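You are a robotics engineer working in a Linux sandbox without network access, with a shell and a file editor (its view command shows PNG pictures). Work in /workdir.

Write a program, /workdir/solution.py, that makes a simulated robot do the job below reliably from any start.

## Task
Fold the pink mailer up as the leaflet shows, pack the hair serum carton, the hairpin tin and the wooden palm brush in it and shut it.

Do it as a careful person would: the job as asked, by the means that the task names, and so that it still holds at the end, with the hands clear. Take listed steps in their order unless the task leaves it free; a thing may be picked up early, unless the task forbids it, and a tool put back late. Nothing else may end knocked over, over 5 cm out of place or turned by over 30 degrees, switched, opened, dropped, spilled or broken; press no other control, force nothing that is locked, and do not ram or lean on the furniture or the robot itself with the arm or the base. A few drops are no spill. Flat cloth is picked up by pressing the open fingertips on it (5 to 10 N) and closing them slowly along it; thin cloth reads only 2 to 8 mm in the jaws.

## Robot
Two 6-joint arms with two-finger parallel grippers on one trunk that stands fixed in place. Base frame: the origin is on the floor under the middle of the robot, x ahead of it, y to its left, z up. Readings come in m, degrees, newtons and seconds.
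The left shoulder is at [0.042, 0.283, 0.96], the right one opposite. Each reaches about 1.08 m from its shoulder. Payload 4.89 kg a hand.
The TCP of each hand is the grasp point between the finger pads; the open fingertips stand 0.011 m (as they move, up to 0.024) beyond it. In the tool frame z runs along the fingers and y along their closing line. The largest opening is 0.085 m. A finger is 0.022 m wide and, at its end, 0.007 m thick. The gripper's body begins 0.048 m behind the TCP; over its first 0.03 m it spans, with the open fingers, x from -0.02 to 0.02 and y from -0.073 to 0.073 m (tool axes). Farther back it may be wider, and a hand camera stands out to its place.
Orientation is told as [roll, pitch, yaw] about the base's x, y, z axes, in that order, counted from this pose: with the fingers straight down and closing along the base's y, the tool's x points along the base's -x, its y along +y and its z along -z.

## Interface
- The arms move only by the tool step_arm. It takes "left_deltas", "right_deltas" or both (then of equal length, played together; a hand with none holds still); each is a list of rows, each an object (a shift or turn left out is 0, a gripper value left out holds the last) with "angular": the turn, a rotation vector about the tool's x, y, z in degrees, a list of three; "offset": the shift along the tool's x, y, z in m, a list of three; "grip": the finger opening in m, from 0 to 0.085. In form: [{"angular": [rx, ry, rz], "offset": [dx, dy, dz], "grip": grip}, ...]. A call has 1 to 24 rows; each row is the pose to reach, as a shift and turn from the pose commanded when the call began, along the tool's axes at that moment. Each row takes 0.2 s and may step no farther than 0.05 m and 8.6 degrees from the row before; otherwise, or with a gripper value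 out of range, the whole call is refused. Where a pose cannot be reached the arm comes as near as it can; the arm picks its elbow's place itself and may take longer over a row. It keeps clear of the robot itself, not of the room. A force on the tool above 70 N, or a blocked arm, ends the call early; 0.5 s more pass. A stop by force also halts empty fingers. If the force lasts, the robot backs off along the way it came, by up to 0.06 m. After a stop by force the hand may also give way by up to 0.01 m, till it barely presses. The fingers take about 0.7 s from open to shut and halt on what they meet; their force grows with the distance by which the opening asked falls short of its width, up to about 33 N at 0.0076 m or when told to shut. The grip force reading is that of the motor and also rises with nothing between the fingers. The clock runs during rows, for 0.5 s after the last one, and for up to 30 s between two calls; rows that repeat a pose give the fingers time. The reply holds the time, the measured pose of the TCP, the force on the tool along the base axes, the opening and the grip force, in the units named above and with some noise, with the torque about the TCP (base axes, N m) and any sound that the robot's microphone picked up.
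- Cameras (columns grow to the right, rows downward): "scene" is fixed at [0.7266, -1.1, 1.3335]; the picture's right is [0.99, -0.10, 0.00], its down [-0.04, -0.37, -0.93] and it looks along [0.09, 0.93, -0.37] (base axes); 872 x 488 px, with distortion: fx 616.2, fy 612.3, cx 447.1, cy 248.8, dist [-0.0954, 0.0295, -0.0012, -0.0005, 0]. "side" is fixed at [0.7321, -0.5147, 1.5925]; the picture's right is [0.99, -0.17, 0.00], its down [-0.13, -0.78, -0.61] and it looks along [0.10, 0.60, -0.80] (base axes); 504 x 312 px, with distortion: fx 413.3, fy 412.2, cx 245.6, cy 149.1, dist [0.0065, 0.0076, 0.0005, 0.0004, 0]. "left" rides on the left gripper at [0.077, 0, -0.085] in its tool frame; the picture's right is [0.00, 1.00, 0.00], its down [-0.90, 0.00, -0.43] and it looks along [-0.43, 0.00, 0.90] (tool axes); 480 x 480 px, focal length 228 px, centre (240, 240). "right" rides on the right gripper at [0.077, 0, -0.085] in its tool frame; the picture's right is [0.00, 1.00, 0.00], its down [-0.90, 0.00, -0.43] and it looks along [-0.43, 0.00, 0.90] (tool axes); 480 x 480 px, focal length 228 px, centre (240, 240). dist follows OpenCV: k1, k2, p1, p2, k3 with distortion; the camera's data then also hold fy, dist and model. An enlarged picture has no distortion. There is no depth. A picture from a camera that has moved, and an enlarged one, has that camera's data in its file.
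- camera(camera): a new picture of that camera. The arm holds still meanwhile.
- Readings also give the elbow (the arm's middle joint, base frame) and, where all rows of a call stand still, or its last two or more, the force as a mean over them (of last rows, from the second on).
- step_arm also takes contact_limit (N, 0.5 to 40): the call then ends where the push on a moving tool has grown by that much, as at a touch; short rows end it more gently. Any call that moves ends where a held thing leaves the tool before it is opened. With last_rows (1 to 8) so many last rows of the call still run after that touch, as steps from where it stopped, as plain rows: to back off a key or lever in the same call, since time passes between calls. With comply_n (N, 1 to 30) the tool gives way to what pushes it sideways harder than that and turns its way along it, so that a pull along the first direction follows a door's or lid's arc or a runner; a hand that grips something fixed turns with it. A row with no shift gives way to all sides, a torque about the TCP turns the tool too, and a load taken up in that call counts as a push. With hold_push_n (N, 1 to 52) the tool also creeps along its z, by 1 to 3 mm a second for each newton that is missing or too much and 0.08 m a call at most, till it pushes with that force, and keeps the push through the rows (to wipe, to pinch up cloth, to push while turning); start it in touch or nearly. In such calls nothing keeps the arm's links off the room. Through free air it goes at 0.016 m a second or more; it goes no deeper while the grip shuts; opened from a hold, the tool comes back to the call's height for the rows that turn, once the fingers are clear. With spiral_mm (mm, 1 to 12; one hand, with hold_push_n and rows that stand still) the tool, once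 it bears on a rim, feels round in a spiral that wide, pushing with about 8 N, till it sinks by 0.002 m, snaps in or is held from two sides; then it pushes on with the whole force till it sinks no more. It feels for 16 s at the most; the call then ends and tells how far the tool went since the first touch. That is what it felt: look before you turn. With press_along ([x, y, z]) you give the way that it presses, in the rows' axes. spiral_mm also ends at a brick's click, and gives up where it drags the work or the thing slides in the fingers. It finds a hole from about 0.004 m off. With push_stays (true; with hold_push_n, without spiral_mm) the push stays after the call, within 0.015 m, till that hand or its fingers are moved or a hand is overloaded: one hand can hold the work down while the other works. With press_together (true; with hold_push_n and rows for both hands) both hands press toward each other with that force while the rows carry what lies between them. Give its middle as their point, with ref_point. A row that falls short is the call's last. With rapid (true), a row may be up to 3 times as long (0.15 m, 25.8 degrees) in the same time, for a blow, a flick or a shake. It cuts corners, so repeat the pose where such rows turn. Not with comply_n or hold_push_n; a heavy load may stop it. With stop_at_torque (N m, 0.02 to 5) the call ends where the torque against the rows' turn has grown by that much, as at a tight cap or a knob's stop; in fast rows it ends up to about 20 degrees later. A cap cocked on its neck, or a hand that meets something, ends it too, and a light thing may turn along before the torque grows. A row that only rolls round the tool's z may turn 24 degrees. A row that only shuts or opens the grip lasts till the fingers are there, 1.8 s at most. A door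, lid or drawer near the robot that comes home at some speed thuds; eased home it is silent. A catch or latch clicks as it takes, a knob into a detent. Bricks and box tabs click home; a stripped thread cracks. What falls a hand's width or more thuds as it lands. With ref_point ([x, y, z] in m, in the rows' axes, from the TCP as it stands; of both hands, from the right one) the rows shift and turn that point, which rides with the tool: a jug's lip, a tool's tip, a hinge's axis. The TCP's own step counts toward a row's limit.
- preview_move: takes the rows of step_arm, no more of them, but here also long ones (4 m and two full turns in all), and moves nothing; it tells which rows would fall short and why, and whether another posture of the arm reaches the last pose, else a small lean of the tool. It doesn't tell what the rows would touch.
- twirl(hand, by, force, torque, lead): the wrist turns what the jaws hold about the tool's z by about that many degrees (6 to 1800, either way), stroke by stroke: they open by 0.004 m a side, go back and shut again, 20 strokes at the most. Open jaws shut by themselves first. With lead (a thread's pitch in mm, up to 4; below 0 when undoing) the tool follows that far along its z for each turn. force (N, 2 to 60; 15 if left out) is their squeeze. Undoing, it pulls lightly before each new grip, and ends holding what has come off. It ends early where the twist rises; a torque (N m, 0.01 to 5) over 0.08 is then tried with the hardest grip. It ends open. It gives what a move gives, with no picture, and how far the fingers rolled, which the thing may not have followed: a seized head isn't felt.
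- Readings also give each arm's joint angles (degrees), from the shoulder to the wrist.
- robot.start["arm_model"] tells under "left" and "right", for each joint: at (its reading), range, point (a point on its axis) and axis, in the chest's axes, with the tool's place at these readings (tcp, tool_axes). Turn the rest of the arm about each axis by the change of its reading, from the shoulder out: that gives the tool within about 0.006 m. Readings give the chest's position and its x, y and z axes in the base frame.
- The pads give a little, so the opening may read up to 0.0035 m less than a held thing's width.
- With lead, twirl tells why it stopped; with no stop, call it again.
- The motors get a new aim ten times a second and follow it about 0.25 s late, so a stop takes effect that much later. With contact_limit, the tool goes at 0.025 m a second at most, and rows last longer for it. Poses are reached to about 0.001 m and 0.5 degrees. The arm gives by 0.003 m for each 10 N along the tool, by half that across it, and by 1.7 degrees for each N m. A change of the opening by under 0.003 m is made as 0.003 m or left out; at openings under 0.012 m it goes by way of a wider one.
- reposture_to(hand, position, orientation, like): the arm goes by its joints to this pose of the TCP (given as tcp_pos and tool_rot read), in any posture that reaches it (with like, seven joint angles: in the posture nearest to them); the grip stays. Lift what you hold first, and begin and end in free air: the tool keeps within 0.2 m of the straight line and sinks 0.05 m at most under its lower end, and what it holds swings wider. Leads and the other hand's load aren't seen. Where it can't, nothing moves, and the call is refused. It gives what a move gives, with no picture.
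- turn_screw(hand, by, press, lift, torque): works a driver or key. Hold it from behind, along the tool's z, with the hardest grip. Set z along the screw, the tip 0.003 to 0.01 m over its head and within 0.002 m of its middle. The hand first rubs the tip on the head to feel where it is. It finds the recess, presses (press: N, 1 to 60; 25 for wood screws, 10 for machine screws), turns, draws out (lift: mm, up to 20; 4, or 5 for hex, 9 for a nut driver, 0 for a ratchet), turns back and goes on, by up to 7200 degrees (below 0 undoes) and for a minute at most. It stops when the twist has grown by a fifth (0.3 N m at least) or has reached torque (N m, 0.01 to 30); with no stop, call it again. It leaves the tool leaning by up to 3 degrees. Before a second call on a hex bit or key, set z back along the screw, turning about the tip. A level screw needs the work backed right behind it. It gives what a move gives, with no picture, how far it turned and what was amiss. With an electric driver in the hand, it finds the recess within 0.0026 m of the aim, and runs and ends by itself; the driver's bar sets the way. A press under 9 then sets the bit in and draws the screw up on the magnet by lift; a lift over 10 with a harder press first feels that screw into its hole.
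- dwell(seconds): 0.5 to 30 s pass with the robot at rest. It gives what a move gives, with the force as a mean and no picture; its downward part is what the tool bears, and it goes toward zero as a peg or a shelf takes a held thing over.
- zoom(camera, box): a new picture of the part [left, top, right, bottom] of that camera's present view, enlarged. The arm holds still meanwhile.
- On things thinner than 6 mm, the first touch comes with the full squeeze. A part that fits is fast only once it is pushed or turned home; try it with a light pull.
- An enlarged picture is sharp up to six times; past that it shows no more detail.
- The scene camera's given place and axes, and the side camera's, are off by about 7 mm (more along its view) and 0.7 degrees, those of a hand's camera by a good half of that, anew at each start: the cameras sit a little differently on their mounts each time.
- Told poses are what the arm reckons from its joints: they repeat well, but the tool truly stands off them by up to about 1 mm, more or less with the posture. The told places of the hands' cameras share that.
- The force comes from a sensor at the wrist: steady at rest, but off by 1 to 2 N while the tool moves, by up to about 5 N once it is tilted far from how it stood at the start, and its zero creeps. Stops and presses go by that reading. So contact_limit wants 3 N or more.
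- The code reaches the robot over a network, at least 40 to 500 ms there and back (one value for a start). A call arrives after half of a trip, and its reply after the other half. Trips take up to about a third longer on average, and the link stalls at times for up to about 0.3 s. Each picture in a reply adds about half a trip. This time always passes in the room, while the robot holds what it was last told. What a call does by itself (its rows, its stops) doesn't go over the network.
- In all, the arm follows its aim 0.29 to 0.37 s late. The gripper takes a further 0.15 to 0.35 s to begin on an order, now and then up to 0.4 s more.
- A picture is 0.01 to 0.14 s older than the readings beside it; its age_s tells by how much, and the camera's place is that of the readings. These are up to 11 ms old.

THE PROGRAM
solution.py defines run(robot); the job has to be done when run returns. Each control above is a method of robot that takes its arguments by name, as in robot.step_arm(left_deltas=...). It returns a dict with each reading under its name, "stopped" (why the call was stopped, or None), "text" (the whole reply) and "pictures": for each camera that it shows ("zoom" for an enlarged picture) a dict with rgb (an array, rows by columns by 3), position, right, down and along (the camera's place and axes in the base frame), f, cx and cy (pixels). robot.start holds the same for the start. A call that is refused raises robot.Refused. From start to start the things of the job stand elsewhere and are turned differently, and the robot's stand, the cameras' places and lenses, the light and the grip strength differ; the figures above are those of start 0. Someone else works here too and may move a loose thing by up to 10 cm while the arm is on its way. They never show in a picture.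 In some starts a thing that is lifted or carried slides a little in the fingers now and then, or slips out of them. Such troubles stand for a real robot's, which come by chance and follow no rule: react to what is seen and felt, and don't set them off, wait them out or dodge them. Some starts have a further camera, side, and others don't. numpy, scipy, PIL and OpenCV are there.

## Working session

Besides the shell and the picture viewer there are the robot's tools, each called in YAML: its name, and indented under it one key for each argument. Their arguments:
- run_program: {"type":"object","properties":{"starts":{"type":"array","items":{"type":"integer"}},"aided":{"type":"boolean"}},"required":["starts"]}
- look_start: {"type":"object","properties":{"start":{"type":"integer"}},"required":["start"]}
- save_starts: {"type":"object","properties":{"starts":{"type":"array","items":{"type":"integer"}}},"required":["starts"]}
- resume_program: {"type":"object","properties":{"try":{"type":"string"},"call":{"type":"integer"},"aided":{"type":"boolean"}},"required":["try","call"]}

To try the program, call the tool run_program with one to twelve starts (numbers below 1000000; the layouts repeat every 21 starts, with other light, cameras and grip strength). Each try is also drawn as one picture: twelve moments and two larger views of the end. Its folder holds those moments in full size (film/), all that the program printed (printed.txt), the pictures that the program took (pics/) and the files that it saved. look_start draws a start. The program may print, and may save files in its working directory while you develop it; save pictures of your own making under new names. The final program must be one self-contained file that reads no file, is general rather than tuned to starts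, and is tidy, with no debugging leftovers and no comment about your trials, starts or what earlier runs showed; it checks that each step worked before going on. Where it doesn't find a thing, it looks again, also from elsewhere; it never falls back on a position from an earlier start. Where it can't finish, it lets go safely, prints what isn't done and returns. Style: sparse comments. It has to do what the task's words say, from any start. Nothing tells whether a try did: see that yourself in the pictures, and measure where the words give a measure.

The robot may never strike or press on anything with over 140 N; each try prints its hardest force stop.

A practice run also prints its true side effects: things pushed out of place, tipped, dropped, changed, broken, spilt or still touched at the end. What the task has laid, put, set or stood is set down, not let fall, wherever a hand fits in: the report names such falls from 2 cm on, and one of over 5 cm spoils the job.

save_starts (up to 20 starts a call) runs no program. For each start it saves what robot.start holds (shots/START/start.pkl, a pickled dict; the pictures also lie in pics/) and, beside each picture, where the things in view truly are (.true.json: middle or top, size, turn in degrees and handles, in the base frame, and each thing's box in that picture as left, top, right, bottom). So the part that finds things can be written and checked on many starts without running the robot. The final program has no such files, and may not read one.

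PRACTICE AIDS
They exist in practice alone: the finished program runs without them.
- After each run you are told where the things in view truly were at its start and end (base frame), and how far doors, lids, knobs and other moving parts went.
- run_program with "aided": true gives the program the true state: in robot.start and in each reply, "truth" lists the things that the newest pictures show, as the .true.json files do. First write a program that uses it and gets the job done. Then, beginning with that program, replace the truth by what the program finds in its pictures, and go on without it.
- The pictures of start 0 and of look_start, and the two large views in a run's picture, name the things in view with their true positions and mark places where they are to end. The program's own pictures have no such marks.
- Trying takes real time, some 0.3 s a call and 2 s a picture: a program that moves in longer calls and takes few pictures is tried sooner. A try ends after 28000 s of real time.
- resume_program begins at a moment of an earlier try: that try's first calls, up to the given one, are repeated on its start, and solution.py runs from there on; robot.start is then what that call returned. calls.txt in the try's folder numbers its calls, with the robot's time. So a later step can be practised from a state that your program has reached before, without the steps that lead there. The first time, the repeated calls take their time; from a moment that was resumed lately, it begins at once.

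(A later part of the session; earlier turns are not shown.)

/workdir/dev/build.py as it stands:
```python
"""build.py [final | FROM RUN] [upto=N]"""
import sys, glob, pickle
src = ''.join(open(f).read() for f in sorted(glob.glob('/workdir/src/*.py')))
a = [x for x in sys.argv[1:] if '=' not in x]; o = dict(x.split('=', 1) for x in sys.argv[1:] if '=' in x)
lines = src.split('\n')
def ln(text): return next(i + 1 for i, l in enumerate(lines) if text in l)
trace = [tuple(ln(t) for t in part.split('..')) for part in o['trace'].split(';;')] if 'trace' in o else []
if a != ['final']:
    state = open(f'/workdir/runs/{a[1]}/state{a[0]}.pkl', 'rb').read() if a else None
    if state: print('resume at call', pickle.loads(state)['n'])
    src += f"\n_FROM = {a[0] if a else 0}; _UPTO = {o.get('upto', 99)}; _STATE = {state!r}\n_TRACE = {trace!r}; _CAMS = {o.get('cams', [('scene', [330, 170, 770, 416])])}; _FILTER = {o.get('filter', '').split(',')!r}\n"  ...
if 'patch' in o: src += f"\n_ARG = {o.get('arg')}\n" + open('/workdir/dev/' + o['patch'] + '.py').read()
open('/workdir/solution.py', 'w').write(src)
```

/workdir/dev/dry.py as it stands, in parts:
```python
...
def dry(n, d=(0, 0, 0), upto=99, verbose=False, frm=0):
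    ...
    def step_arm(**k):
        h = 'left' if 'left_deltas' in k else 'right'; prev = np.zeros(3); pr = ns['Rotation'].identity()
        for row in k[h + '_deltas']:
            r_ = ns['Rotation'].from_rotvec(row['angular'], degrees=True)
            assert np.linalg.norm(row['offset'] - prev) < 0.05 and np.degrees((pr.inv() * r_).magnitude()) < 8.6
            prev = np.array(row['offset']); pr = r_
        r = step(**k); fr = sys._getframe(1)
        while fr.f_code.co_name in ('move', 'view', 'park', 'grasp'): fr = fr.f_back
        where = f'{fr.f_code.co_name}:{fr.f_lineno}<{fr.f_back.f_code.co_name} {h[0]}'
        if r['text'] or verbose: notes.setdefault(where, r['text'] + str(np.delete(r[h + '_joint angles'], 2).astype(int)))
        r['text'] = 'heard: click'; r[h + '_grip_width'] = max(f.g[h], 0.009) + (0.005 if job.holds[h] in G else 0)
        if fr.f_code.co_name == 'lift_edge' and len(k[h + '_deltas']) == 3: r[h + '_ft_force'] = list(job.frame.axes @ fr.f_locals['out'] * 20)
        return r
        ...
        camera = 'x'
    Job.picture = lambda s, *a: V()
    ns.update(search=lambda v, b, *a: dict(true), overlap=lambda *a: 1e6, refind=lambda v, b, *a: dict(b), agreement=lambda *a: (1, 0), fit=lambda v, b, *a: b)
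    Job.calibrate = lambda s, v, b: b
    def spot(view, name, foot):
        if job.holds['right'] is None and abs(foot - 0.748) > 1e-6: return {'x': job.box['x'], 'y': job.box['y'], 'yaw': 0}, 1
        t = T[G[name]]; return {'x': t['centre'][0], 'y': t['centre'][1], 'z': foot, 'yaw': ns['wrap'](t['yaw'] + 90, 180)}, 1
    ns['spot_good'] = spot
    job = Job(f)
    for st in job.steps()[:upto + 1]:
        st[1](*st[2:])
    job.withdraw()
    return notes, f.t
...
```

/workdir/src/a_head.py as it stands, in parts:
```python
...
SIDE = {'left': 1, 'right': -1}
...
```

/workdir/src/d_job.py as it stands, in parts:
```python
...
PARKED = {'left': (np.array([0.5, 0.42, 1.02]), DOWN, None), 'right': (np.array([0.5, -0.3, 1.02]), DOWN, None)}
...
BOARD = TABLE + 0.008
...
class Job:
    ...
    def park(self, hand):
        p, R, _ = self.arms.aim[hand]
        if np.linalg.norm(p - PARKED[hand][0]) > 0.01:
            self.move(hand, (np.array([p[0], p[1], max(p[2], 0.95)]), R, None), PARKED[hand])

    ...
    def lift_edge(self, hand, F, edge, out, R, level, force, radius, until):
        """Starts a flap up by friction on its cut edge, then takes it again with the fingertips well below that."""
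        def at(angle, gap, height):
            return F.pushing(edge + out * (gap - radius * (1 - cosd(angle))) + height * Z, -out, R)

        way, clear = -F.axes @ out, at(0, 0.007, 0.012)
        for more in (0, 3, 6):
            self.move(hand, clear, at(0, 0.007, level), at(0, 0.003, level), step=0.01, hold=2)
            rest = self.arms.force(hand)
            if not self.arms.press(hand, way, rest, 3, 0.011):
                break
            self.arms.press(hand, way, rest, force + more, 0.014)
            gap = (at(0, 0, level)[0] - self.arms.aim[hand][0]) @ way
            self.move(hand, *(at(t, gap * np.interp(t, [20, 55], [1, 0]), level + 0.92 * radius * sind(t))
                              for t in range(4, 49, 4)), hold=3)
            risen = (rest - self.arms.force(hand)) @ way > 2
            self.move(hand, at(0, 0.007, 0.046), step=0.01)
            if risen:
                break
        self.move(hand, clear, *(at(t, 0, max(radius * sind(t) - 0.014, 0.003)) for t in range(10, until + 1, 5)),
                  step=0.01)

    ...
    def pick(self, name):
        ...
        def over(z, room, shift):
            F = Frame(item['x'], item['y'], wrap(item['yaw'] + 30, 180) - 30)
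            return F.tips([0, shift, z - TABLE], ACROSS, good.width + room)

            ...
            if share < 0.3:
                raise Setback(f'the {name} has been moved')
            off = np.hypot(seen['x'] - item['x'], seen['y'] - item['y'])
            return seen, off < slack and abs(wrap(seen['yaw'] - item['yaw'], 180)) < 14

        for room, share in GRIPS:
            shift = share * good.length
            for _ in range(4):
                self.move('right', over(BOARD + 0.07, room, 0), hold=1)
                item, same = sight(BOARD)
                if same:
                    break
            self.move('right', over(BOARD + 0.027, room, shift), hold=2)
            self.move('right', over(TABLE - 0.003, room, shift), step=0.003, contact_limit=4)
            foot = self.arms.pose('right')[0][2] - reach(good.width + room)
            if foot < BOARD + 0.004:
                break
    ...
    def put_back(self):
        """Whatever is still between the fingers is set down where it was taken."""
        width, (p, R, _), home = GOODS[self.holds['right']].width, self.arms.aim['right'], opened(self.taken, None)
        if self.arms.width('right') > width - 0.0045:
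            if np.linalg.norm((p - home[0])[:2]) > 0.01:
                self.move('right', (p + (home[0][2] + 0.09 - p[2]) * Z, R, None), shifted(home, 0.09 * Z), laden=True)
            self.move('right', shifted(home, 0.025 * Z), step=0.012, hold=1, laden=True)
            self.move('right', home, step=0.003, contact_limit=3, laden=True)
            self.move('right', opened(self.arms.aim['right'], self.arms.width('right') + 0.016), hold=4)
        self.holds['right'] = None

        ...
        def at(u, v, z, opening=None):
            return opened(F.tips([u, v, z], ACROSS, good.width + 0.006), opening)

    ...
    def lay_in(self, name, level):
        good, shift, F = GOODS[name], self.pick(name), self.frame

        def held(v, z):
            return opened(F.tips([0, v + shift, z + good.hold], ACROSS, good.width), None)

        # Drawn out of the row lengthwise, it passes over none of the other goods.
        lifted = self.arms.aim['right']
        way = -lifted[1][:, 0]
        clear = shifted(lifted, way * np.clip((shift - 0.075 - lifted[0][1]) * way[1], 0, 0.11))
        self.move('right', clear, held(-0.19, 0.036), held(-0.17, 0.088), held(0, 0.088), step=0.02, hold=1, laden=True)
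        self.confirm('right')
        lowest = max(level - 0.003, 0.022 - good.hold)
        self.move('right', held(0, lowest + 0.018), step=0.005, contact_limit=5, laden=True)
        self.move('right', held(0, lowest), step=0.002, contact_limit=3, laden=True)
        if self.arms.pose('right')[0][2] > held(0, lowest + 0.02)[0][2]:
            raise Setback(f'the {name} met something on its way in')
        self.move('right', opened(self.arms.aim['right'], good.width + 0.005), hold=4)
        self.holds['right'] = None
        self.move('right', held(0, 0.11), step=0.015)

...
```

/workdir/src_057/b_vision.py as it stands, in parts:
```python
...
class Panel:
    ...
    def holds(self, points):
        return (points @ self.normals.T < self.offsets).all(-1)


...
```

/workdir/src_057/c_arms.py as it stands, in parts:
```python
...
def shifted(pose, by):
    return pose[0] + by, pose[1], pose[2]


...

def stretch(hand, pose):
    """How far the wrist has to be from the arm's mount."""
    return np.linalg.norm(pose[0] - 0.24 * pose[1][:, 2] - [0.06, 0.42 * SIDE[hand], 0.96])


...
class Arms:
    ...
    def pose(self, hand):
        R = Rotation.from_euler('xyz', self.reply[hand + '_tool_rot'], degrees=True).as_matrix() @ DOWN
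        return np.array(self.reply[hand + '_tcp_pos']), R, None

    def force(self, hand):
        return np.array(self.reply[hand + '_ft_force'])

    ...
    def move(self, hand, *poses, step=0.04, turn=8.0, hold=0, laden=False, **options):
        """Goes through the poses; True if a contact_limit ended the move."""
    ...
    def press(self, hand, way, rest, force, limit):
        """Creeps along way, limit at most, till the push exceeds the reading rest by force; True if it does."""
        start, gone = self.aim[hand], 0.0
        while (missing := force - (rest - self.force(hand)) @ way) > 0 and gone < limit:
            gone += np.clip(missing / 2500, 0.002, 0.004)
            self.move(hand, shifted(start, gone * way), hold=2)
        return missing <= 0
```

View /tmp/a.png

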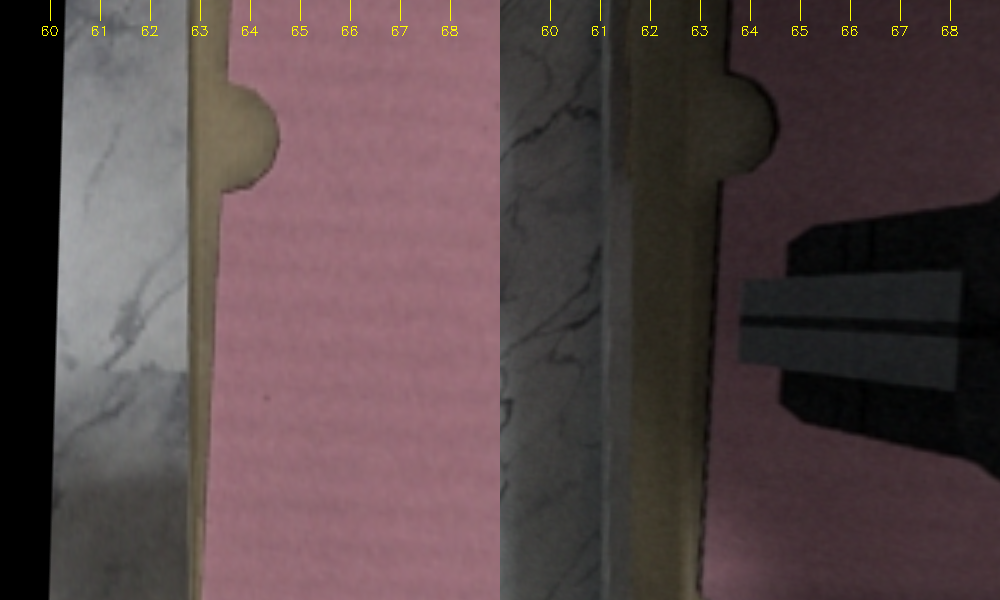

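```bash
cd /workdir && for r in 055_start45 055_start48 055_start51 057_start54 055_start44; do echo $r; grep -n "carton (\|tin (\|brush (\|>>>" runs/$r/log.txt | grep -B3 -A2 ">>> Set" | cut -c1-130 | head -8; done
cat > /tmp/e.py <<'EOF'
def edit(p, *pairs):
    s = open(p).read()
    for a, b in pairs:
        assert s.count(a) == 1, (s.count(a), a)
        s = s.replace(a, b)
    open(p, 'w').write(s)
EOF
python3 - <<'EOF'
import sys; sys.path.insert(0, '/tmp')
from e import edit
edit('/workdir/src/c_arms.py', ('''def stretch(hand, pose):
    """How far the wrist has to be from the arm's mount."""
    return np.linalg.norm(pose[0] - 0.24 * pose[1][:, 2] - [0.06, 0.42 * SIDE[hand], 0.96])
''', '''def wrist(hand, pose):
    """Where the wrist has to be, counted from the arm's mount."""
    return pose[0] - 0.24 * pose[1][:, 2] - [0.06, 0.42 * SIDE[hand], 0.96]


def stretch(hand, pose):
    return np.linalg.norm(wrist(hand, pose))


def within(hand, pose):
    """A pose on the way, drawn in at the same height if the arm wouldn't reach it."""
    x, y, z = wrist(hand, pose)
    share = min(1, np.sqrt(0.912 ** 2 - z ** 2) / np.hypot(x, y))
    return shifted(pose, (share - 1) * np.array([x, y, 0]))
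'''))
edit('/workdir/src/d_job.py',
("self.move(hand, (np.array([p[0], p[1], max(p[2], 0.95)]), R, None), PARKED[hand])",
 "self.move(hand, within(hand, (p + max(0.95 - p[2], 0) * Z, R, None)), PARKED[hand])"),
("self.move('right', over(BOARD + 0.07, room, 0), hold=1)", "self.move('right', within('right', over(BOARD + 0.07, room, 0)), hold=1)"),
("""                self.move('right', (p + (home[0][2] + 0.09 - p[2]) * Z, R, None), shifted(home, 0.09 * Z), laden=True)
""", """                way = (p + (home[0][2] + 0.09 - p[2]) * Z, R, None), shifted(home, 0.09 * Z)
                self.move('right', *(within('right', pose) for pose in way), laden=True)
"""),
("clear = shifted(lifted, way * np.clip((shift - 0.075 - lifted[0][1]) * way[1], 0, 0.11))",
 "clear = within('right', shifted(lifted, way * np.clip((shift - 0.075 - lifted[0][1]) * way[1], 0, 0.11)))"),
("""            self.move(hand, clear, at(0, 0.007, level), at(0, 0.003, level), step=0.01, hold=2)
            rest = self.arms.force(hand)
            if not self.arms.press(hand, way, rest, 3, 0.011):
                break
""", """            # Till they touch the card the fingertips skim high enough to pass the table's edge.
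            self.move(hand, clear, at(0, 0.007, level + skim), at(0, 0.003, level + skim), step=0.01, hold=2)
            rest = self.arms.force(hand)
            if not self.arms.press(hand, way, rest, 3, 0.011):
                break
            self.move(hand, shifted(self.arms.aim[hand], -skim * Z))
"""),
("way, clear = -F.axes @ out, at(0, 0.007, 0.012)", "way, clear, skim = -F.axes @ out, at(0, 0.007, 0.012), 0.001"),
)
EOF
sed -n 1,200p dev/fake.py | head -50
for k in $(seq 0 20); do (python3 dev/dry.py $k 2>&1 | cut -c1-170 | sed "s/^/$k: /" | grep -v "time") & [ $((k % 6)) = 5 ] && wait; done; wait
```

```text
055_start45
27:  [256] tin (0.730,-0.164,-3) sh=0.99 d=(1,-1,0) z=[0.748, 0.764] tilt=0
28:  [258] tin (0.728,-0.164,-2) sh=0.98 d=(-1,-1,1) z=[0.748, 0.764] tilt=0
29:  [262] tin (0.728,-0.164,-3) sh=0.97 d=(-1,-1,0) z=[0.748, 0.764] tilt=0
30:>>> Setback: the right arm stopped: stopped in row 8 (right hand): the held thing left the tool; the commanded pose is now the 
32:  [273] tin (0.740,-0.051,48) sh=0.87 d=(11,9,28) z=[0.74, 0.765] tilt=6
33:  [275] tin (0.731,-0.064,20) sh=0.90 d=(2,-4,0) z=[0.74, 0.765] tilt=6
055_start48
32:  [284] brush (0.892,-0.134,20) sh=0.53 d=(-1,1,-4) z=[0.748, 0.766] tilt=0
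33:  [286] brush (0.893,-0.133,22) sh=0.70 d=(0,2,-2) z=[0.748, 0.766] tilt=0
34:  [290] brush (0.892,-0.133,26) sh=0.76 d=(-1,2,2) z=[0.748, 0.766] tilt=0
35:>>> Setback: the right arm stopped: stopped in row 9 (right hand): the held thing left the tool; the commanded pose is now the 
37:  [301] brush (0.618,0.277,-64) sh=0.00 d=(-193,378,-81) z=[0.748, 0.766] tilt=0
38:  [303] brush (0.810,-0.099,18) sh=0.55 d=(-1,2,1) z=[0.748, 0.766] tilt=0
055_start51
22:  [227] carton (0.837,-0.150,4) sh=0.52 d=(-1,3,-1) z=[0.748, 0.766] tilt=0
23:  [229] carton (0.837,-0.151,5) sh=0.61 d=(-1,2,0) z=[0.748, 0.766] tilt=0
24:  [233] carton (0.837,-0.151,6) sh=0.61 d=(-1,2,1) z=[0.748, 0.766] tilt=0
25:>>> Setback: the right arm stopped: stopped in row 6 (right hand): the held thing left the tool; the commanded pose is now the 
27:  [244] carton (0.851,-0.021,-44) sh=0.00 d=(57,98,-50) z=[0.748, 0.766] tilt=0
28:  [246] carton (0.792,-0.116,6) sh=0.57 d=(-2,3,0) z=[0.748, 0.766] tilt=0
29:  [248] carton (0.792,-0.116,6) sh=0.62 d=(-2,3,0) z=[0.748, 0.766] tilt=0
30:>>> Setback: a finger landed on something beside the carton
057_start54
22:  [256] carton (0.836,-0.183,-2) sh=0.56 d=(-1,1,-1) z=[0.748, 0.766] tilt=0
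23:  [258] carton (0.836,-0.183,-2) sh=0.61 d=(-1,1,-1) z=[0.748, 0.766] tilt=0
24:  [262] carton (0.836,-0.182,-1) sh=0.62 d=(-1,2,0) z=[0.748, 0.766] tilt=0
25:>>> Setback: the right arm stopped: stopped in row 4 (right hand): the held thing left the tool; the commanded pose is now the 
27:  [273] carton (0.860,-0.023,-44) sh=0.00 d=(24,144,-42) z=[0.748, 0.766] tilt=0
28:  [275] carton (0.835,-0.167,-2) sh=0.55 d=(-1,0,0) z=[0.748, 0.766] tilt=0
055_start44
27:  [257] tin (0.742,-0.152,-4) sh=0.98 d=(0,-0,0) z=[0.748, 0.764] tilt=0
28:  [259] tin (0.741,-0.152,-3) sh=0.95 d=(-1,0,1) z=[0.748, 0.764] tilt=0
29:  [263] tin (0.741,-0.153,-3) sh=0.93 d=(-1,-1,1) z=[0.748, 0.764] tilt=0
30:>>> Setback: the right arm stopped: stopped in row 4 (right hand): the held thing left the tool; the commanded pose is now the 
32:  [274] tin (0.711,0.111,22) sh=-0.31 d=(-27,245,22) z=[0.748, 0.764] tilt=0
33:  [276] tin (0.738,-0.134,0) sh=0.99 d=(0,-0,0) z=[0.748, 0.764] tilt=0
"""Kinematic stand-in for the robot: python3 dev/fake.py START"""
import sys, pickle, json, glob, os, numpy as np
sys.path.insert(0, '/workdir/dev')
from kin import Arm, Rot
DOWN = np.diag([-1., 1, -1])
def seg(a, b, c, d):
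    t = np.linspace(0, 1, 12)[:, None]
    return np.linalg.norm((a + (b - a) * t)[:, None] - (c + (d - c) * t)[None], axis=2).min()
class Fake:
    class Refused(Exception): pass
    def __init__(s, n):
        st = pickle.load(open(f'/workdir/shots/{n}/start.pkl', 'rb')); T = {}
        for f in glob.glob(f'/workdir/shots/{n}/pics/*.true.json'):
            for t in json.load(open(f))['things']: T[t['name']] = t
        st['truth'] = list(T.values()); s.start = st; s.t = 0
        s.arm = {h: Arm(st, h) for h in ('left', 'right')}
        s.cmd = {h: a.fk(a.q)[:2] for h, a in s.arm.items()}; s.g = {'left': .085, 'right': .085}
    def caps(s, h):
        p, R, P, W = s.arm[h].fk(s.arm[h].q); z = R[:, 2]; x = R[:, 0]
        w2 = p - 0.242 * z; w1 = P[4]; w0 = P[3]; el = P[2]
        return {'fore': (el, w0, .04), 'w1': (w0 - (w1 - w0) * .3, w1, .042), 'w2': (w1 - (w2 - w1) * .45, w2, .042), 'w3': (w2 - .045 * z, p - .085 * z, .04),
                'cam': (p + .07 * x - .085 * z, p + .077 * x - .085 * z, .022), 'fing': (p - .06 * z, p + .01 * z, .014)}
    def reply(s, note=''):
        r = dict(s.start); r['text'] = note; r['time_s'] = s.t; r['stopped'] = None
        for h, a in s.arm.items():
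            p, R = a.fk(a.q)[:2]; r[h + '_tcp_pos'] = p; r[h + '_tool_rot'] = Rot.from_matrix(R @ DOWN).as_euler('xyz', degrees=True)
            r[h + '_joint angles'] = list(np.round(np.insert(a.q, 2, 0), 0)); r[h + '_grip_width'] = s.g[h]
        return r
    def step_arm(s, **k):
        rows = {h: k[h + '_deltas'] for h in s.arm if h + '_deltas' in k}; base = dict(s.cmd); worst = 0; gap = (9, ''); low = (9, ''); j5 = 90
        for i in range(len(next(iter(rows.values())))):
            s.t += .2
            for h, rr in rows.items():
                p0, R0 = base[h]; d = rr[i]
                s.cmd[h] = (p0 + R0 @ d.get('offset', [0, 0, 0]), R0 @ Rot.from_rotvec(d.get('angular', [0, 0, 0]), degrees=True).as_matrix())
                s.g[h] = d.get('grip', s.g[h]); a = s.arm[h]; a.q, e = a.ik(*s.cmd[h]); worst = max(worst, e); j5 = min(j5, abs(a.q[4]), 180 - abs(a.q[4]))
            L, Rr = s.caps('left'), s.caps('right')
            for n, a in L.items():
                for m, b in Rr.items(): gap = min(gap, (seg(a[0], a[1], b[0], b[1]) - a[2] - b[2], n + '-' + m))
            for h, C in (('l', L), ('r', Rr)):
                for n, a in C.items():
                    if n != 'fing':
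                        for t in np.linspace(0, 1, 6):
                            p = a[0] + (a[1] - a[0]) * t; low = min(low, (np.hypot(max(0, .62 - p[0]), max(0, p[2] - .74)) - a[2], h + n))
        note = (f'UNREACH {worst*1000:.0f} ' if worst > 5e-4 else '') + (f'GAP {gap[0]:.3f} {gap[1]} ' if gap[0] < .03 else '') + (f'TABLE {low[0]:.3f} {low[1]} ' if low[0] < .015 else '') + (f'SING {j5:.0f}' if j5 < 20 else '')
        r = s.reply(note)
        if 'contact_limit' in k: r['fake'] = True
        return r
    def dwell(s, seconds): return s.reply()
    def camera(s, camera): return s.reply()
5: Traceback (most recent call last):
5:   File "/workdir/dev/dry.py", line 39, in <module>
5:     notes, t = dry(int(sys.argv[1]), [float(x) for x in sys.argv[2:5]] or (0, 0, 0), int(os.environ.get('UPTO', 99)), 'V' in os.environ)
5:                ~~~^^^^^^^^^^^^^^^^^^^^^^^^^^^^^^^^^^^^^^^^^^^^^^^^^^^^^^^^^^^^^^^^^^^^^^^^^^^^^^^^^^^^^^^^^^^^^^^^^^^^^^^^^^^^^^^^^^^^^^
5:   File "/workdir/dev/dry.py", line 35, in dry
5:     st[1](*st[2:])
5:     ~~~~~^^^^^^^^^
5:   File "<string>", line 1059, in pack
5:   File "<string>", line 1028, in lay_in
5:   File "<string>", line 982, in pick
5: Setback: the carton has been moved
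0: Traceback (most recent call last):
0:   File "/workdir/dev/dry.py", line 39, in <module>
0:     notes, t = dry(int(sys.argv[1]), [float(x) for x in sys.argv[2:5]] or (0, 0, 0), int(os.environ.get('UPTO', 99)), 'V' in os.environ)
0:                ~~~^^^^^^^^^^^^^^^^^^^^^^^^^^^^^^^^^^^^^^^^^^^^^^^^^^^^^^^^^^^^^^^^^^^^^^^^^^^^^^^^^^^^^^^^^^^^^^^^^^^^^^^^^^^^^^^^^^^^^^
0:   File "/workdir/dev/dry.py", line 35, in dry
0:     st[1](*st[2:])
0:     ~~~~~^^^^^^^^^
0:   File "<string>", line 1059, in pack
0:   File "<string>", line 1028, in lay_in
0:   File "<string>", line 982, in pick
0: Setback: the carton has been moved
1: Traceback (most recent call last):
1:   File "/workdir/dev/dry.py", line 39, in <module>
1:     notes, t = dry(int(sys.argv[1]), [float(x) for x in sys.argv[2:5]] or (0, 0, 0), int(os.environ.get('UPTO', 99)), 'V' in os.environ)
1:                ~~~^^^^^^^^^^^^^^^^^^^^^^^^^^^^^^^^^^^^^^^^^^^^^^^^^^^^^^^^^^^^^^^^^^^^^^^^^^^^^^^^^^^^^^^^^^^^^^^^^^^^^^^^^^^^^^^^^^^^^^
1:   File "/workdir/dev/dry.py", line 35, in dry
1:     st[1](*st[2:])
1:     ~~~~~^^^^^^^^^
1:   File "<string>", line 1059, in pack
1:   File "<string>", line 1028, in lay_in
1:   File "<string>", line 982, in pick
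1: Setback: the carton has been moved
2: Traceback (most recent call last):
2:   File "/workdir/dev/dry.py", line 39, in <module>
2:     notes, t = dry(int(sys.argv[1]), [float(x) for x in sys.argv[2:5]] or (0, 0, 0), int(os.environ.get('UPTO', 99)), 'V' in os.environ)
2:                ~~~^^^^^^^^^^^^^^^^^^^^^^^^^^^^^^^^^^^^^^^^^^^^^^^^^^^^^^^^^^^^^^^^^^^^^^^^^^^^^^^^^^^^^^^^^^^^^^^^^^^^^^^^^^^^^^^^^^^^^^
2:   File "/workdir/dev/dry.py", line 35, in dry
2:     st[1](*st[2:])
2:     ~~~~~^^^^^^^^^
2:   File "<string>", line 1059, in pack
2:   File "<string>", line 1028, in lay_in
2:   File "<string>", line 982, in pick
2: Setback: the carton has been moved
3: Traceback (most recent call last):
3:   File "/workdir/dev/dry.py", line 39, in <module>
3:     notes, t = dry(int(sys.argv[1]), [float(x) for x in sys.argv[2:5]] or (0, 0, 0), int(os.environ.get('UPTO', 99)), 'V' in os.environ)
3:                ~~~^^^^^^^^^^^^^^^^^^^^^^^^^^^^^^^^^^^^^^^^^^^^^^^^^^^^^^^^^^^^^^^^^^^^^^^^^^^^^^^^^^^^^^^^^^^^^^^^^^^^^^^^^^^^^^^^^^^^^^
3:   File "/workdir/dev/dry.py", line 35, in dry
3:     st[1](*st[2:])
3:     ~~~~~^^^^^^^^^
3:   File "<string>", line 1059, in pack
3:   File "<string>", line 1028, in lay_in
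3:   File "<string>", line 982, in pick
3: Setback: the carton has been moved
4: Traceback (most recent call last):
4:   File "/workdir/dev/dry.py", line 39, in <module>
4:     notes, t = dry(int(sys.argv[1]), [float(x) for x in sys.argv[2:5]] or (0, 0, 0), int(os.environ.get('UPTO', 99)), 'V' in os.environ)
4:                ~~~^^^^^^^^^^^^^^^^^^^^^^^^^^^^^^^^^^^^^^^^^^^^^^^^^^^^^^^^^^^^^^^^^^^^^^^^^^^^^^^^^^^^^^^^^^^^^^^^^^^^^^^^^^^^^^^^^^^^^^
4:   File "/workdir/dev/dry.py", line 35, in dry
4:     st[1](*st[2:])
4:     ~~~~~^^^^^^^^^
4:   File "<string>", line 1059, in pack
4:   File "<string>", line 1028, in lay_in
4:   File "<string>", line 982, in pick
4: Setback: the carton has been moved
10: Traceback (most recent call last):
10:   File "/workdir/dev/dry.py", line 39, in <module>
10:     notes, t = dry(int(sys.argv[1]), [float(x) for x in sys.argv[2:5]] or (0, 0, 0), int(os.environ.get('UPTO', 99)), 'V' in os.environ)
10:                ~~~^^^^^^^^^^^^^^^^^^^^^^^^^^^^^^^^^^^^^^^^^^^^^^^^^^^^^^^^^^^^^^^^^^^^^^^^^^^^^^^^^^^^^^^^^^^^^^^^^^^^^^^^^^^^^^^^^^^^^^
10:   File "/workdir/dev/dry.py", line 35, in dry
10:     st[1](*st[2:])
10:     ~~~~~^^^^^^^^^
10:   File "<string>", line 1059, in pack
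10:   File "<string>", line 1028, in lay_in
10:   File "<string>", line 982, in pick
10: Setback: the carton has been moved
11: Traceback (most recent call last):
11:   File "/workdir/dev/dry.py", line 39, in <module>
11:     notes, t = dry(int(sys.argv[1]), [float(x) for x in sys.argv[2:5]] or (0, 0, 0), int(os.environ.get('UPTO', 99)), 'V' in os.environ)
11:                ~~~^^^^^^^^^^^^^^^^^^^^^^^^^^^^^^^^^^^^^^^^^^^^^^^^^^^^^^^^^^^^^^^^^^^^^^^^^^^^^^^^^^^^^^^^^^^^^^^^^^^^^^^^^^^^^^^^^^^^^^
11:   File "/workdir/dev/dry.py", line 35, in dry
11:     st[1](*st[2:])
11:     ~~~~~^^^^^^^^^
11:   File "<string>", line 1059, in pack
11:   File "<string>", line 1028, in lay_in
11:   File "<string>", line 982, in pick
11: Setback: the carton has been moved
9: Traceback (most recent call last):
9:   File "/workdir/dev/dry.py", line 39, in <module>
9:     notes, t = dry(int(sys.argv[1]), [float(x) for x in sys.argv[2:5]] or (0, 0, 0), int(os.environ.get('UPTO', 99)), 'V' in os.environ)
9:                ~~~^^^^^^^^^^^^^^^^^^^^^^^^^^^^^^^^^^^^^^^^^^^^^^^^^^^^^^^^^^^^^^^^^^^^^^^^^^^^^^^^^^^^^^^^^^^^^^^^^^^^^^^^^^^^^^^^^^^^^^
9:   File "/workdir/dev/dry.py", line 35, in dry
9:     st[1](*st[2:])
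9:     ~~~~~^^^^^^^^^
9:   File "<string>", line 1059, in pack
9:   File "<string>", line 1028, in lay_in
9:   File "<string>", line 982, in pick
9: Setback: the carton has been moved
8: Traceback (most recent call last):
8:   File "/workdir/dev/dry.py", line 39, in <module>
8:     notes, t = dry(int(sys.argv[1]), [float(x) for x in sys.argv[2:5]] or (0, 0, 0), int(os.environ.get('UPTO', 99)), 'V' in os.environ)
8:                ~~~^^^^^^^^^^^^^^^^^^^^^^^^^^^^^^^^^^^^^^^^^^^^^^^^^^^^^^^^^^^^^^^^^^^^^^^^^^^^^^^^^^^^^^^^^^^^^^^^^^^^^^^^^^^^^^^^^^^^^^
8:   File "/workdir/dev/dry.py", line 35, in dry
8:     st[1](*st[2:])
8:     ~~~~~^^^^^^^^^
8:   File "<string>", line 1059, in pack
8:   File "<string>", line 1028, in lay_in
8:   File "<string>", line 982, in pick
8: Setback: the carton has been moved
7: Traceback (most recent call last):
7:   File "/workdir/dev/dry.py", line 39, in <module>
7:     notes, t = dry(int(sys.argv[1]), [float(x) for x in sys.argv[2:5]] or (0, 0, 0), int(os.environ.get('UPTO', 99)), 'V' in os.environ)
7:                ~~~^^^^^^^^^^^^^^^^^^^^^^^^^^^^^^^^^^^^^^^^^^^^^^^^^^^^^^^^^^^^^^^^^^^^^^^^^^^^^^^^^^^^^^^^^^^^^^^^^^^^^^^^^^^^^^^^^^^^^^
7:   File "/workdir/dev/dry.py", line 35, in dry
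7:     st[1](*st[2:])
7:     ~~~~~^^^^^^^^^
7:   File "<string>", line 1059, in pack
7:   File "<string>", line 1028, in lay_in
7:   File "<string>", line 982, in pick
7: Setback: the carton has been moved
6: Traceback (most recent call last):
6:   File "/workdir/dev/dry.py", line 39, in <module>
6:     notes, t = dry(int(sys.argv[1]), [float(x) for x in sys.argv[2:5]] or (0, 0, 0), int(os.environ.get('UPTO', 99)), 'V' in os.environ)
6:                ~~~^^^^^^^^^^^^^^^^^^^^^^^^^^^^^^^^^^^^^^^^^^^^^^^^^^^^^^^^^^^^^^^^^^^^^^^^^^^^^^^^^^^^^^^^^^^^^^^^^^^^^^^^^^^^^^^^^^^^^^
6:   File "/workdir/dev/dry.py", line 35, in dry
6:     st[1](*st[2:])
6:     ~~~~~^^^^^^^^^
6:   File "<string>", line 1059, in pack
6:   File "<string>", line 1028, in lay_in
6:   File "<string>", line 982, in pick
6: Setback: the carton has been moved
16: Traceback (most recent call last):
16:   File "/workdir/dev/dry.py", line 39, in <module>
16:     notes, t = dry(int(sys.argv[1]), [float(x) for x in sys.argv[2:5]] or (0, 0, 0), int(os.environ.get('UPTO', 99)), 'V' in os.environ)
16:                ~~~^^^^^^^^^^^^^^^^^^^^^^^^^^^^^^^^^^^^^^^^^^^^^^^^^^^^^^^^^^^^^^^^^^^^^^^^^^^^^^^^^^^^^^^^^^^^^^^^^^^^^^^^^^^^^^^^^^^^^^
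16:   File "/workdir/dev/dry.py", line 35, in dry
16:     st[1](*st[2:])
16:     ~~~~~^^^^^^^^^
16:   File "<string>", line 1059, in pack
16:   File "<string>", line 1028, in lay_in
16:   File "<string>", line 982, in pick
16: Setback: the carton has been moved
13: Traceback (most recent call last):
13:   File "/workdir/dev/dry.py", line 39, in <module>
13:     notes, t = dry(int(sys.argv[1]), [float(x) for x in sys.argv[2:5]] or (0, 0, 0), int(os.environ.get('UPTO', 99)), 'V' in os.environ)
13:                ~~~^^^^^^^^^^^^^^^^^^^^^^^^^^^^^^^^^^^^^^^^^^^^^^^^^^^^^^^^^^^^^^^^^^^^^^^^^^^^^^^^^^^^^^^^^^^^^^^^^^^^^^^^^^^^^^^^^^^^^^
13:   File "/workdir/dev/dry.py", line 35, in dry
13:     st[1](*st[2:])
13:     ~~~~~^^^^^^^^^
13:   File "<string>", line 1059, in pack
13:   File "<string>", line 1028, in lay_in
13:   File "<string>", line 982, in pick
13: Setback: the carton has been moved
14: Traceback (most recent call last):
14:   File "/workdir/dev/dry.py", line 39, in <module>
14:     notes, t = dry(int(sys.argv[1]), [float(x) for x in sys.argv[2:5]] or (0, 0, 0), int(os.environ.get('UPTO', 99)), 'V' in os.environ)
14:                ~~~^^^^^^^^^^^^^^^^^^^^^^^^^^^^^^^^^^^^^^^^^^^^^^^^^^^^^^^^^^^^^^^^^^^^^^^^^^^^^^^^^^^^^^^^^^^^^^^^^^^^^^^^^^^^^^^^^^^^^^
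14:   File "/workdir/dev/dry.py", line 35, in dry
14:     st[1](*st[2:])
14:     ~~~~~^^^^^^^^^
14:   File "<string>", line 1059, in pack
14:   File "<string>", line 1028, in lay_in
14:   File "<string>", line 982, in pick
14: Setback: the carton has been moved
15: Traceback (most recent call last):
15:   File "/workdir/dev/dry.py", line 39, in <module>
15:     notes, t = dry(int(sys.argv[1]), [float(x) for x in sys.argv[2:5]] or (0, 0, 0), int(os.environ.get('UPTO', 99)), 'V' in os.environ)
15:                ~~~^^^^^^^^^^^^^^^^^^^^^^^^^^^^^^^^^^^^^^^^^^^^^^^^^^^^^^^^^^^^^^^^^^^^^^^^^^^^^^^^^^^^^^^^^^^^^^^^^^^^^^^^^^^^^^^^^^^^^^
15:   File "/workdir/dev/dry.py", line 35, in dry
15:     st[1](*st[2:])
15:     ~~~~~^^^^^^^^^
15:   File "<string>", line 1059, in pack
15:   File "<string>", line 1028, in lay_in
15:   File "<string>", line 982, in pick
15: Setback: the carton has been moved
12: Traceback (most recent call last):
12:   File "/workdir/dev/dry.py", line 39, in <module>
12:     notes, t = dry(int(sys.argv[1]), [float(x) for x in sys.argv[2:5]] or (0, 0, 0), int(os.environ.get('UPTO', 99)), 'V' in os.environ)
12:                ~~~^^^^^^^^^^^^^^^^^^^^^^^^^^^^^^^^^^^^^^^^^^^^^^^^^^^^^^^^^^^^^^^^^^^^^^^^^^^^^^^^^^^^^^^^^^^^^^^^^^^^^^^^^^^^^^^^^^^^^^
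12:   File "/workdir/dev/dry.py", line 35, in dry
12:     st[1](*st[2:])
12:     ~~~~~^^^^^^^^^
12:   File "<string>", line 1059, in pack
12:   File "<string>", line 1028, in lay_in
12:   File "<string>", line 982, in pick
12: Setback: the carton has been moved
17: Traceback (most recent call last):
17:   File "/workdir/dev/dry.py", line 39, in <module>
17:     notes, t = dry(int(sys.argv[1]), [float(x) for x in sys.argv[2:5]] or (0, 0, 0), int(os.environ.get('UPTO', 99)), 'V' in os.environ)
17:                ~~~^^^^^^^^^^^^^^^^^^^^^^^^^^^^^^^^^^^^^^^^^^^^^^^^^^^^^^^^^^^^^^^^^^^^^^^^^^^^^^^^^^^^^^^^^^^^^^^^^^^^^^^^^^^^^^^^^^^^^^
17:   File "/workdir/dev/dry.py", line 35, in dry
17:     st[1](*st[2:])
17:     ~~~~~^^^^^^^^^
17:   File "<string>", line 1059, in pack
17:   File "<string>", line 1028, in lay_in
17:   File "<string>", line 982, in pick
17: Setback: the carton has been moved
20: Traceback (most recent call last):
20:   File "/workdir/dev/dry.py", line 39, in <module>
20:     notes, t = dry(int(sys.argv[1]), [float(x) for x in sys.argv[2:5]] or (0, 0, 0), int(os.environ.get('UPTO', 99)), 'V' in os.environ)
20:                ~~~^^^^^^^^^^^^^^^^^^^^^^^^^^^^^^^^^^^^^^^^^^^^^^^^^^^^^^^^^^^^^^^^^^^^^^^^^^^^^^^^^^^^^^^^^^^^^^^^^^^^^^^^^^^^^^^^^^^^^^
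20:   File "/workdir/dev/dry.py", line 35, in dry
20:     st[1](*st[2:])
20:     ~~~~~^^^^^^^^^
20:   File "<string>", line 1059, in pack
20:   File "<string>", line 1028, in lay_in
20:   File "<string>", line 982, in pick
20: Setback: the carton has been moved
19: Traceback (most recent call last):
19:   File "/workdir/dev/dry.py", line 39, in <module>
19:     notes, t = dry(int(sys.argv[1]), [float(x) for x in sys.argv[2:5]] or (0, 0, 0), int(os.environ.get('UPTO', 99)), 'V' in os.environ)
19:                ~~~^^^^^^^^^^^^^^^^^^^^^^^^^^^^^^^^^^^^^^^^^^^^^^^^^^^^^^^^^^^^^^^^^^^^^^^^^^^^^^^^^^^^^^^^^^^^^^^^^^^^^^^^^^^^^^^^^^^^^^
19:   File "/workdir/dev/dry.py", line 35, in dry
19:     st[1](*st[2:])
19:     ~~~~~^^^^^^^^^
19:   File "<string>", line 1059, in pack
19:   File "<string>", line 1028, in lay_in
19:   File "<string>", line 982, in pick
19: Setback: the carton has been moved
18: Traceback (most recent call last):
18:   File "/workdir/dev/dry.py", line 39, in <module>
18:     notes, t = dry(int(sys.argv[1]), [float(x) for x in sys.argv[2:5]] or (0, 0, 0), int(os.environ.get('UPTO', 99)), 'V' in os.environ)
18:                ~~~^^^^^^^^^^^^^^^^^^^^^^^^^^^^^^^^^^^^^^^^^^^^^^^^^^^^^^^^^^^^^^^^^^^^^^^^^^^^^^^^^^^^^^^^^^^^^^^^^^^^^^^^^^^^^^^^^^^^^^
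18:   File "/workdir/dev/dry.py", line 35, in dry
18:     st[1](*st[2:])
18:     ~~~~~^^^^^^^^^
18:   File "<string>", line 1059, in pack
18:   File "<string>", line 1028, in lay_in
18:   File "<string>", line 982, in pick
18: Setback: the carton has been moved
```

```bash
cd /workdir && python3 - <<'EOF'
import sys; sys.path.insert(0, '/tmp')
from e import edit
edit('/workdir/dev/dry.py',
("if job.holds['right'] is None and abs(foot - 0.748) > 1e-6: return", "if sys._getframe(1).f_code.co_name == 'look_inside': return"),
("        if fr.f_code.co_name == 'lift_edge' and len", "        if fr.f_code.co_name == 'pin' and len(k[h + '_deltas']) > 6 and r['left_tcp_pos'][2] < 0.83: f.pinned = True\n        if fr.f_code.co_name == 'unpin': f.pinned = False\n        if getattr(f, 'pinned', 0): r['left_ft_force'] = [0, 0, 20]\n        if fr.f_code.co_name == 'lift_edge' and len"),
("    job = Job(f)\n", "    job = Job(f); ns['Arms'].settle = lambda *a: None\n"),
)
EOF
for k in $(seq 0 20); do (python3 dev/dry.py $k 2>&1 | tail -8 | cut -c1-130 | sed "s/^/$k: /" | grep -v "time" > /tmp/dry$k.txt) & [ $((k % 6)) = 5 ] && wait; done; wait; cat /tmp/dry*.txt | sed 's/\[.*//' | awk '{k=$1; $1=""; gsub(/[-0-9.]+ /," ",$0); a[$0]=a[$0] k} END {for (x in a) print x, a[x]}' | head -30
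```

```text
(no output)
```

```bash
cd /workdir && python3 dev/dry.py 4 | tail -3; cp src/d_job.py /tmp/d_new.py; sed -i "s/clear = within('right', shifted(lifted, way \* np.clip((shift - 0.075 - lifted\[0\]\[1\]) \* way\[1\], 0, 0.11)))/clear = shifted(lifted, way * np.clip((shift - 0.075 - lifted[0][1]) * way[1], 0, 0.11))/" src/d_job.py; echo "old path:"; python3 dev/dry.py 4 | tail -3 | cut -c1-150; cp /tmp/d_new.py src/d_job.py; python3 dev/build.py; grep -n "within(" solution.py | cut -c1-140
```

```text
time 490
old path:
lay_in:1037<pack r UNREACH 203 TABLE -0.040 rw3 [ 24  49  62 111  90 -74]
time 490
403:def within(hand, pose):
569:            self.move(hand, within(hand, (p + max(0.95 - p[2], 0) * Z, R, None)), PARKED[hand])
967:                self.move('right', within('right', over(BOARD + 0.07, room, 0)), hold=1)
996:                self.move('right', *(within('right', pose) for pose in way), laden=True)
1036:        clear = within('right', shifted(lifted, way * np.clip((shift - 0.075 - lifted[0][1]) * way[1], 0, 0.11)))
```

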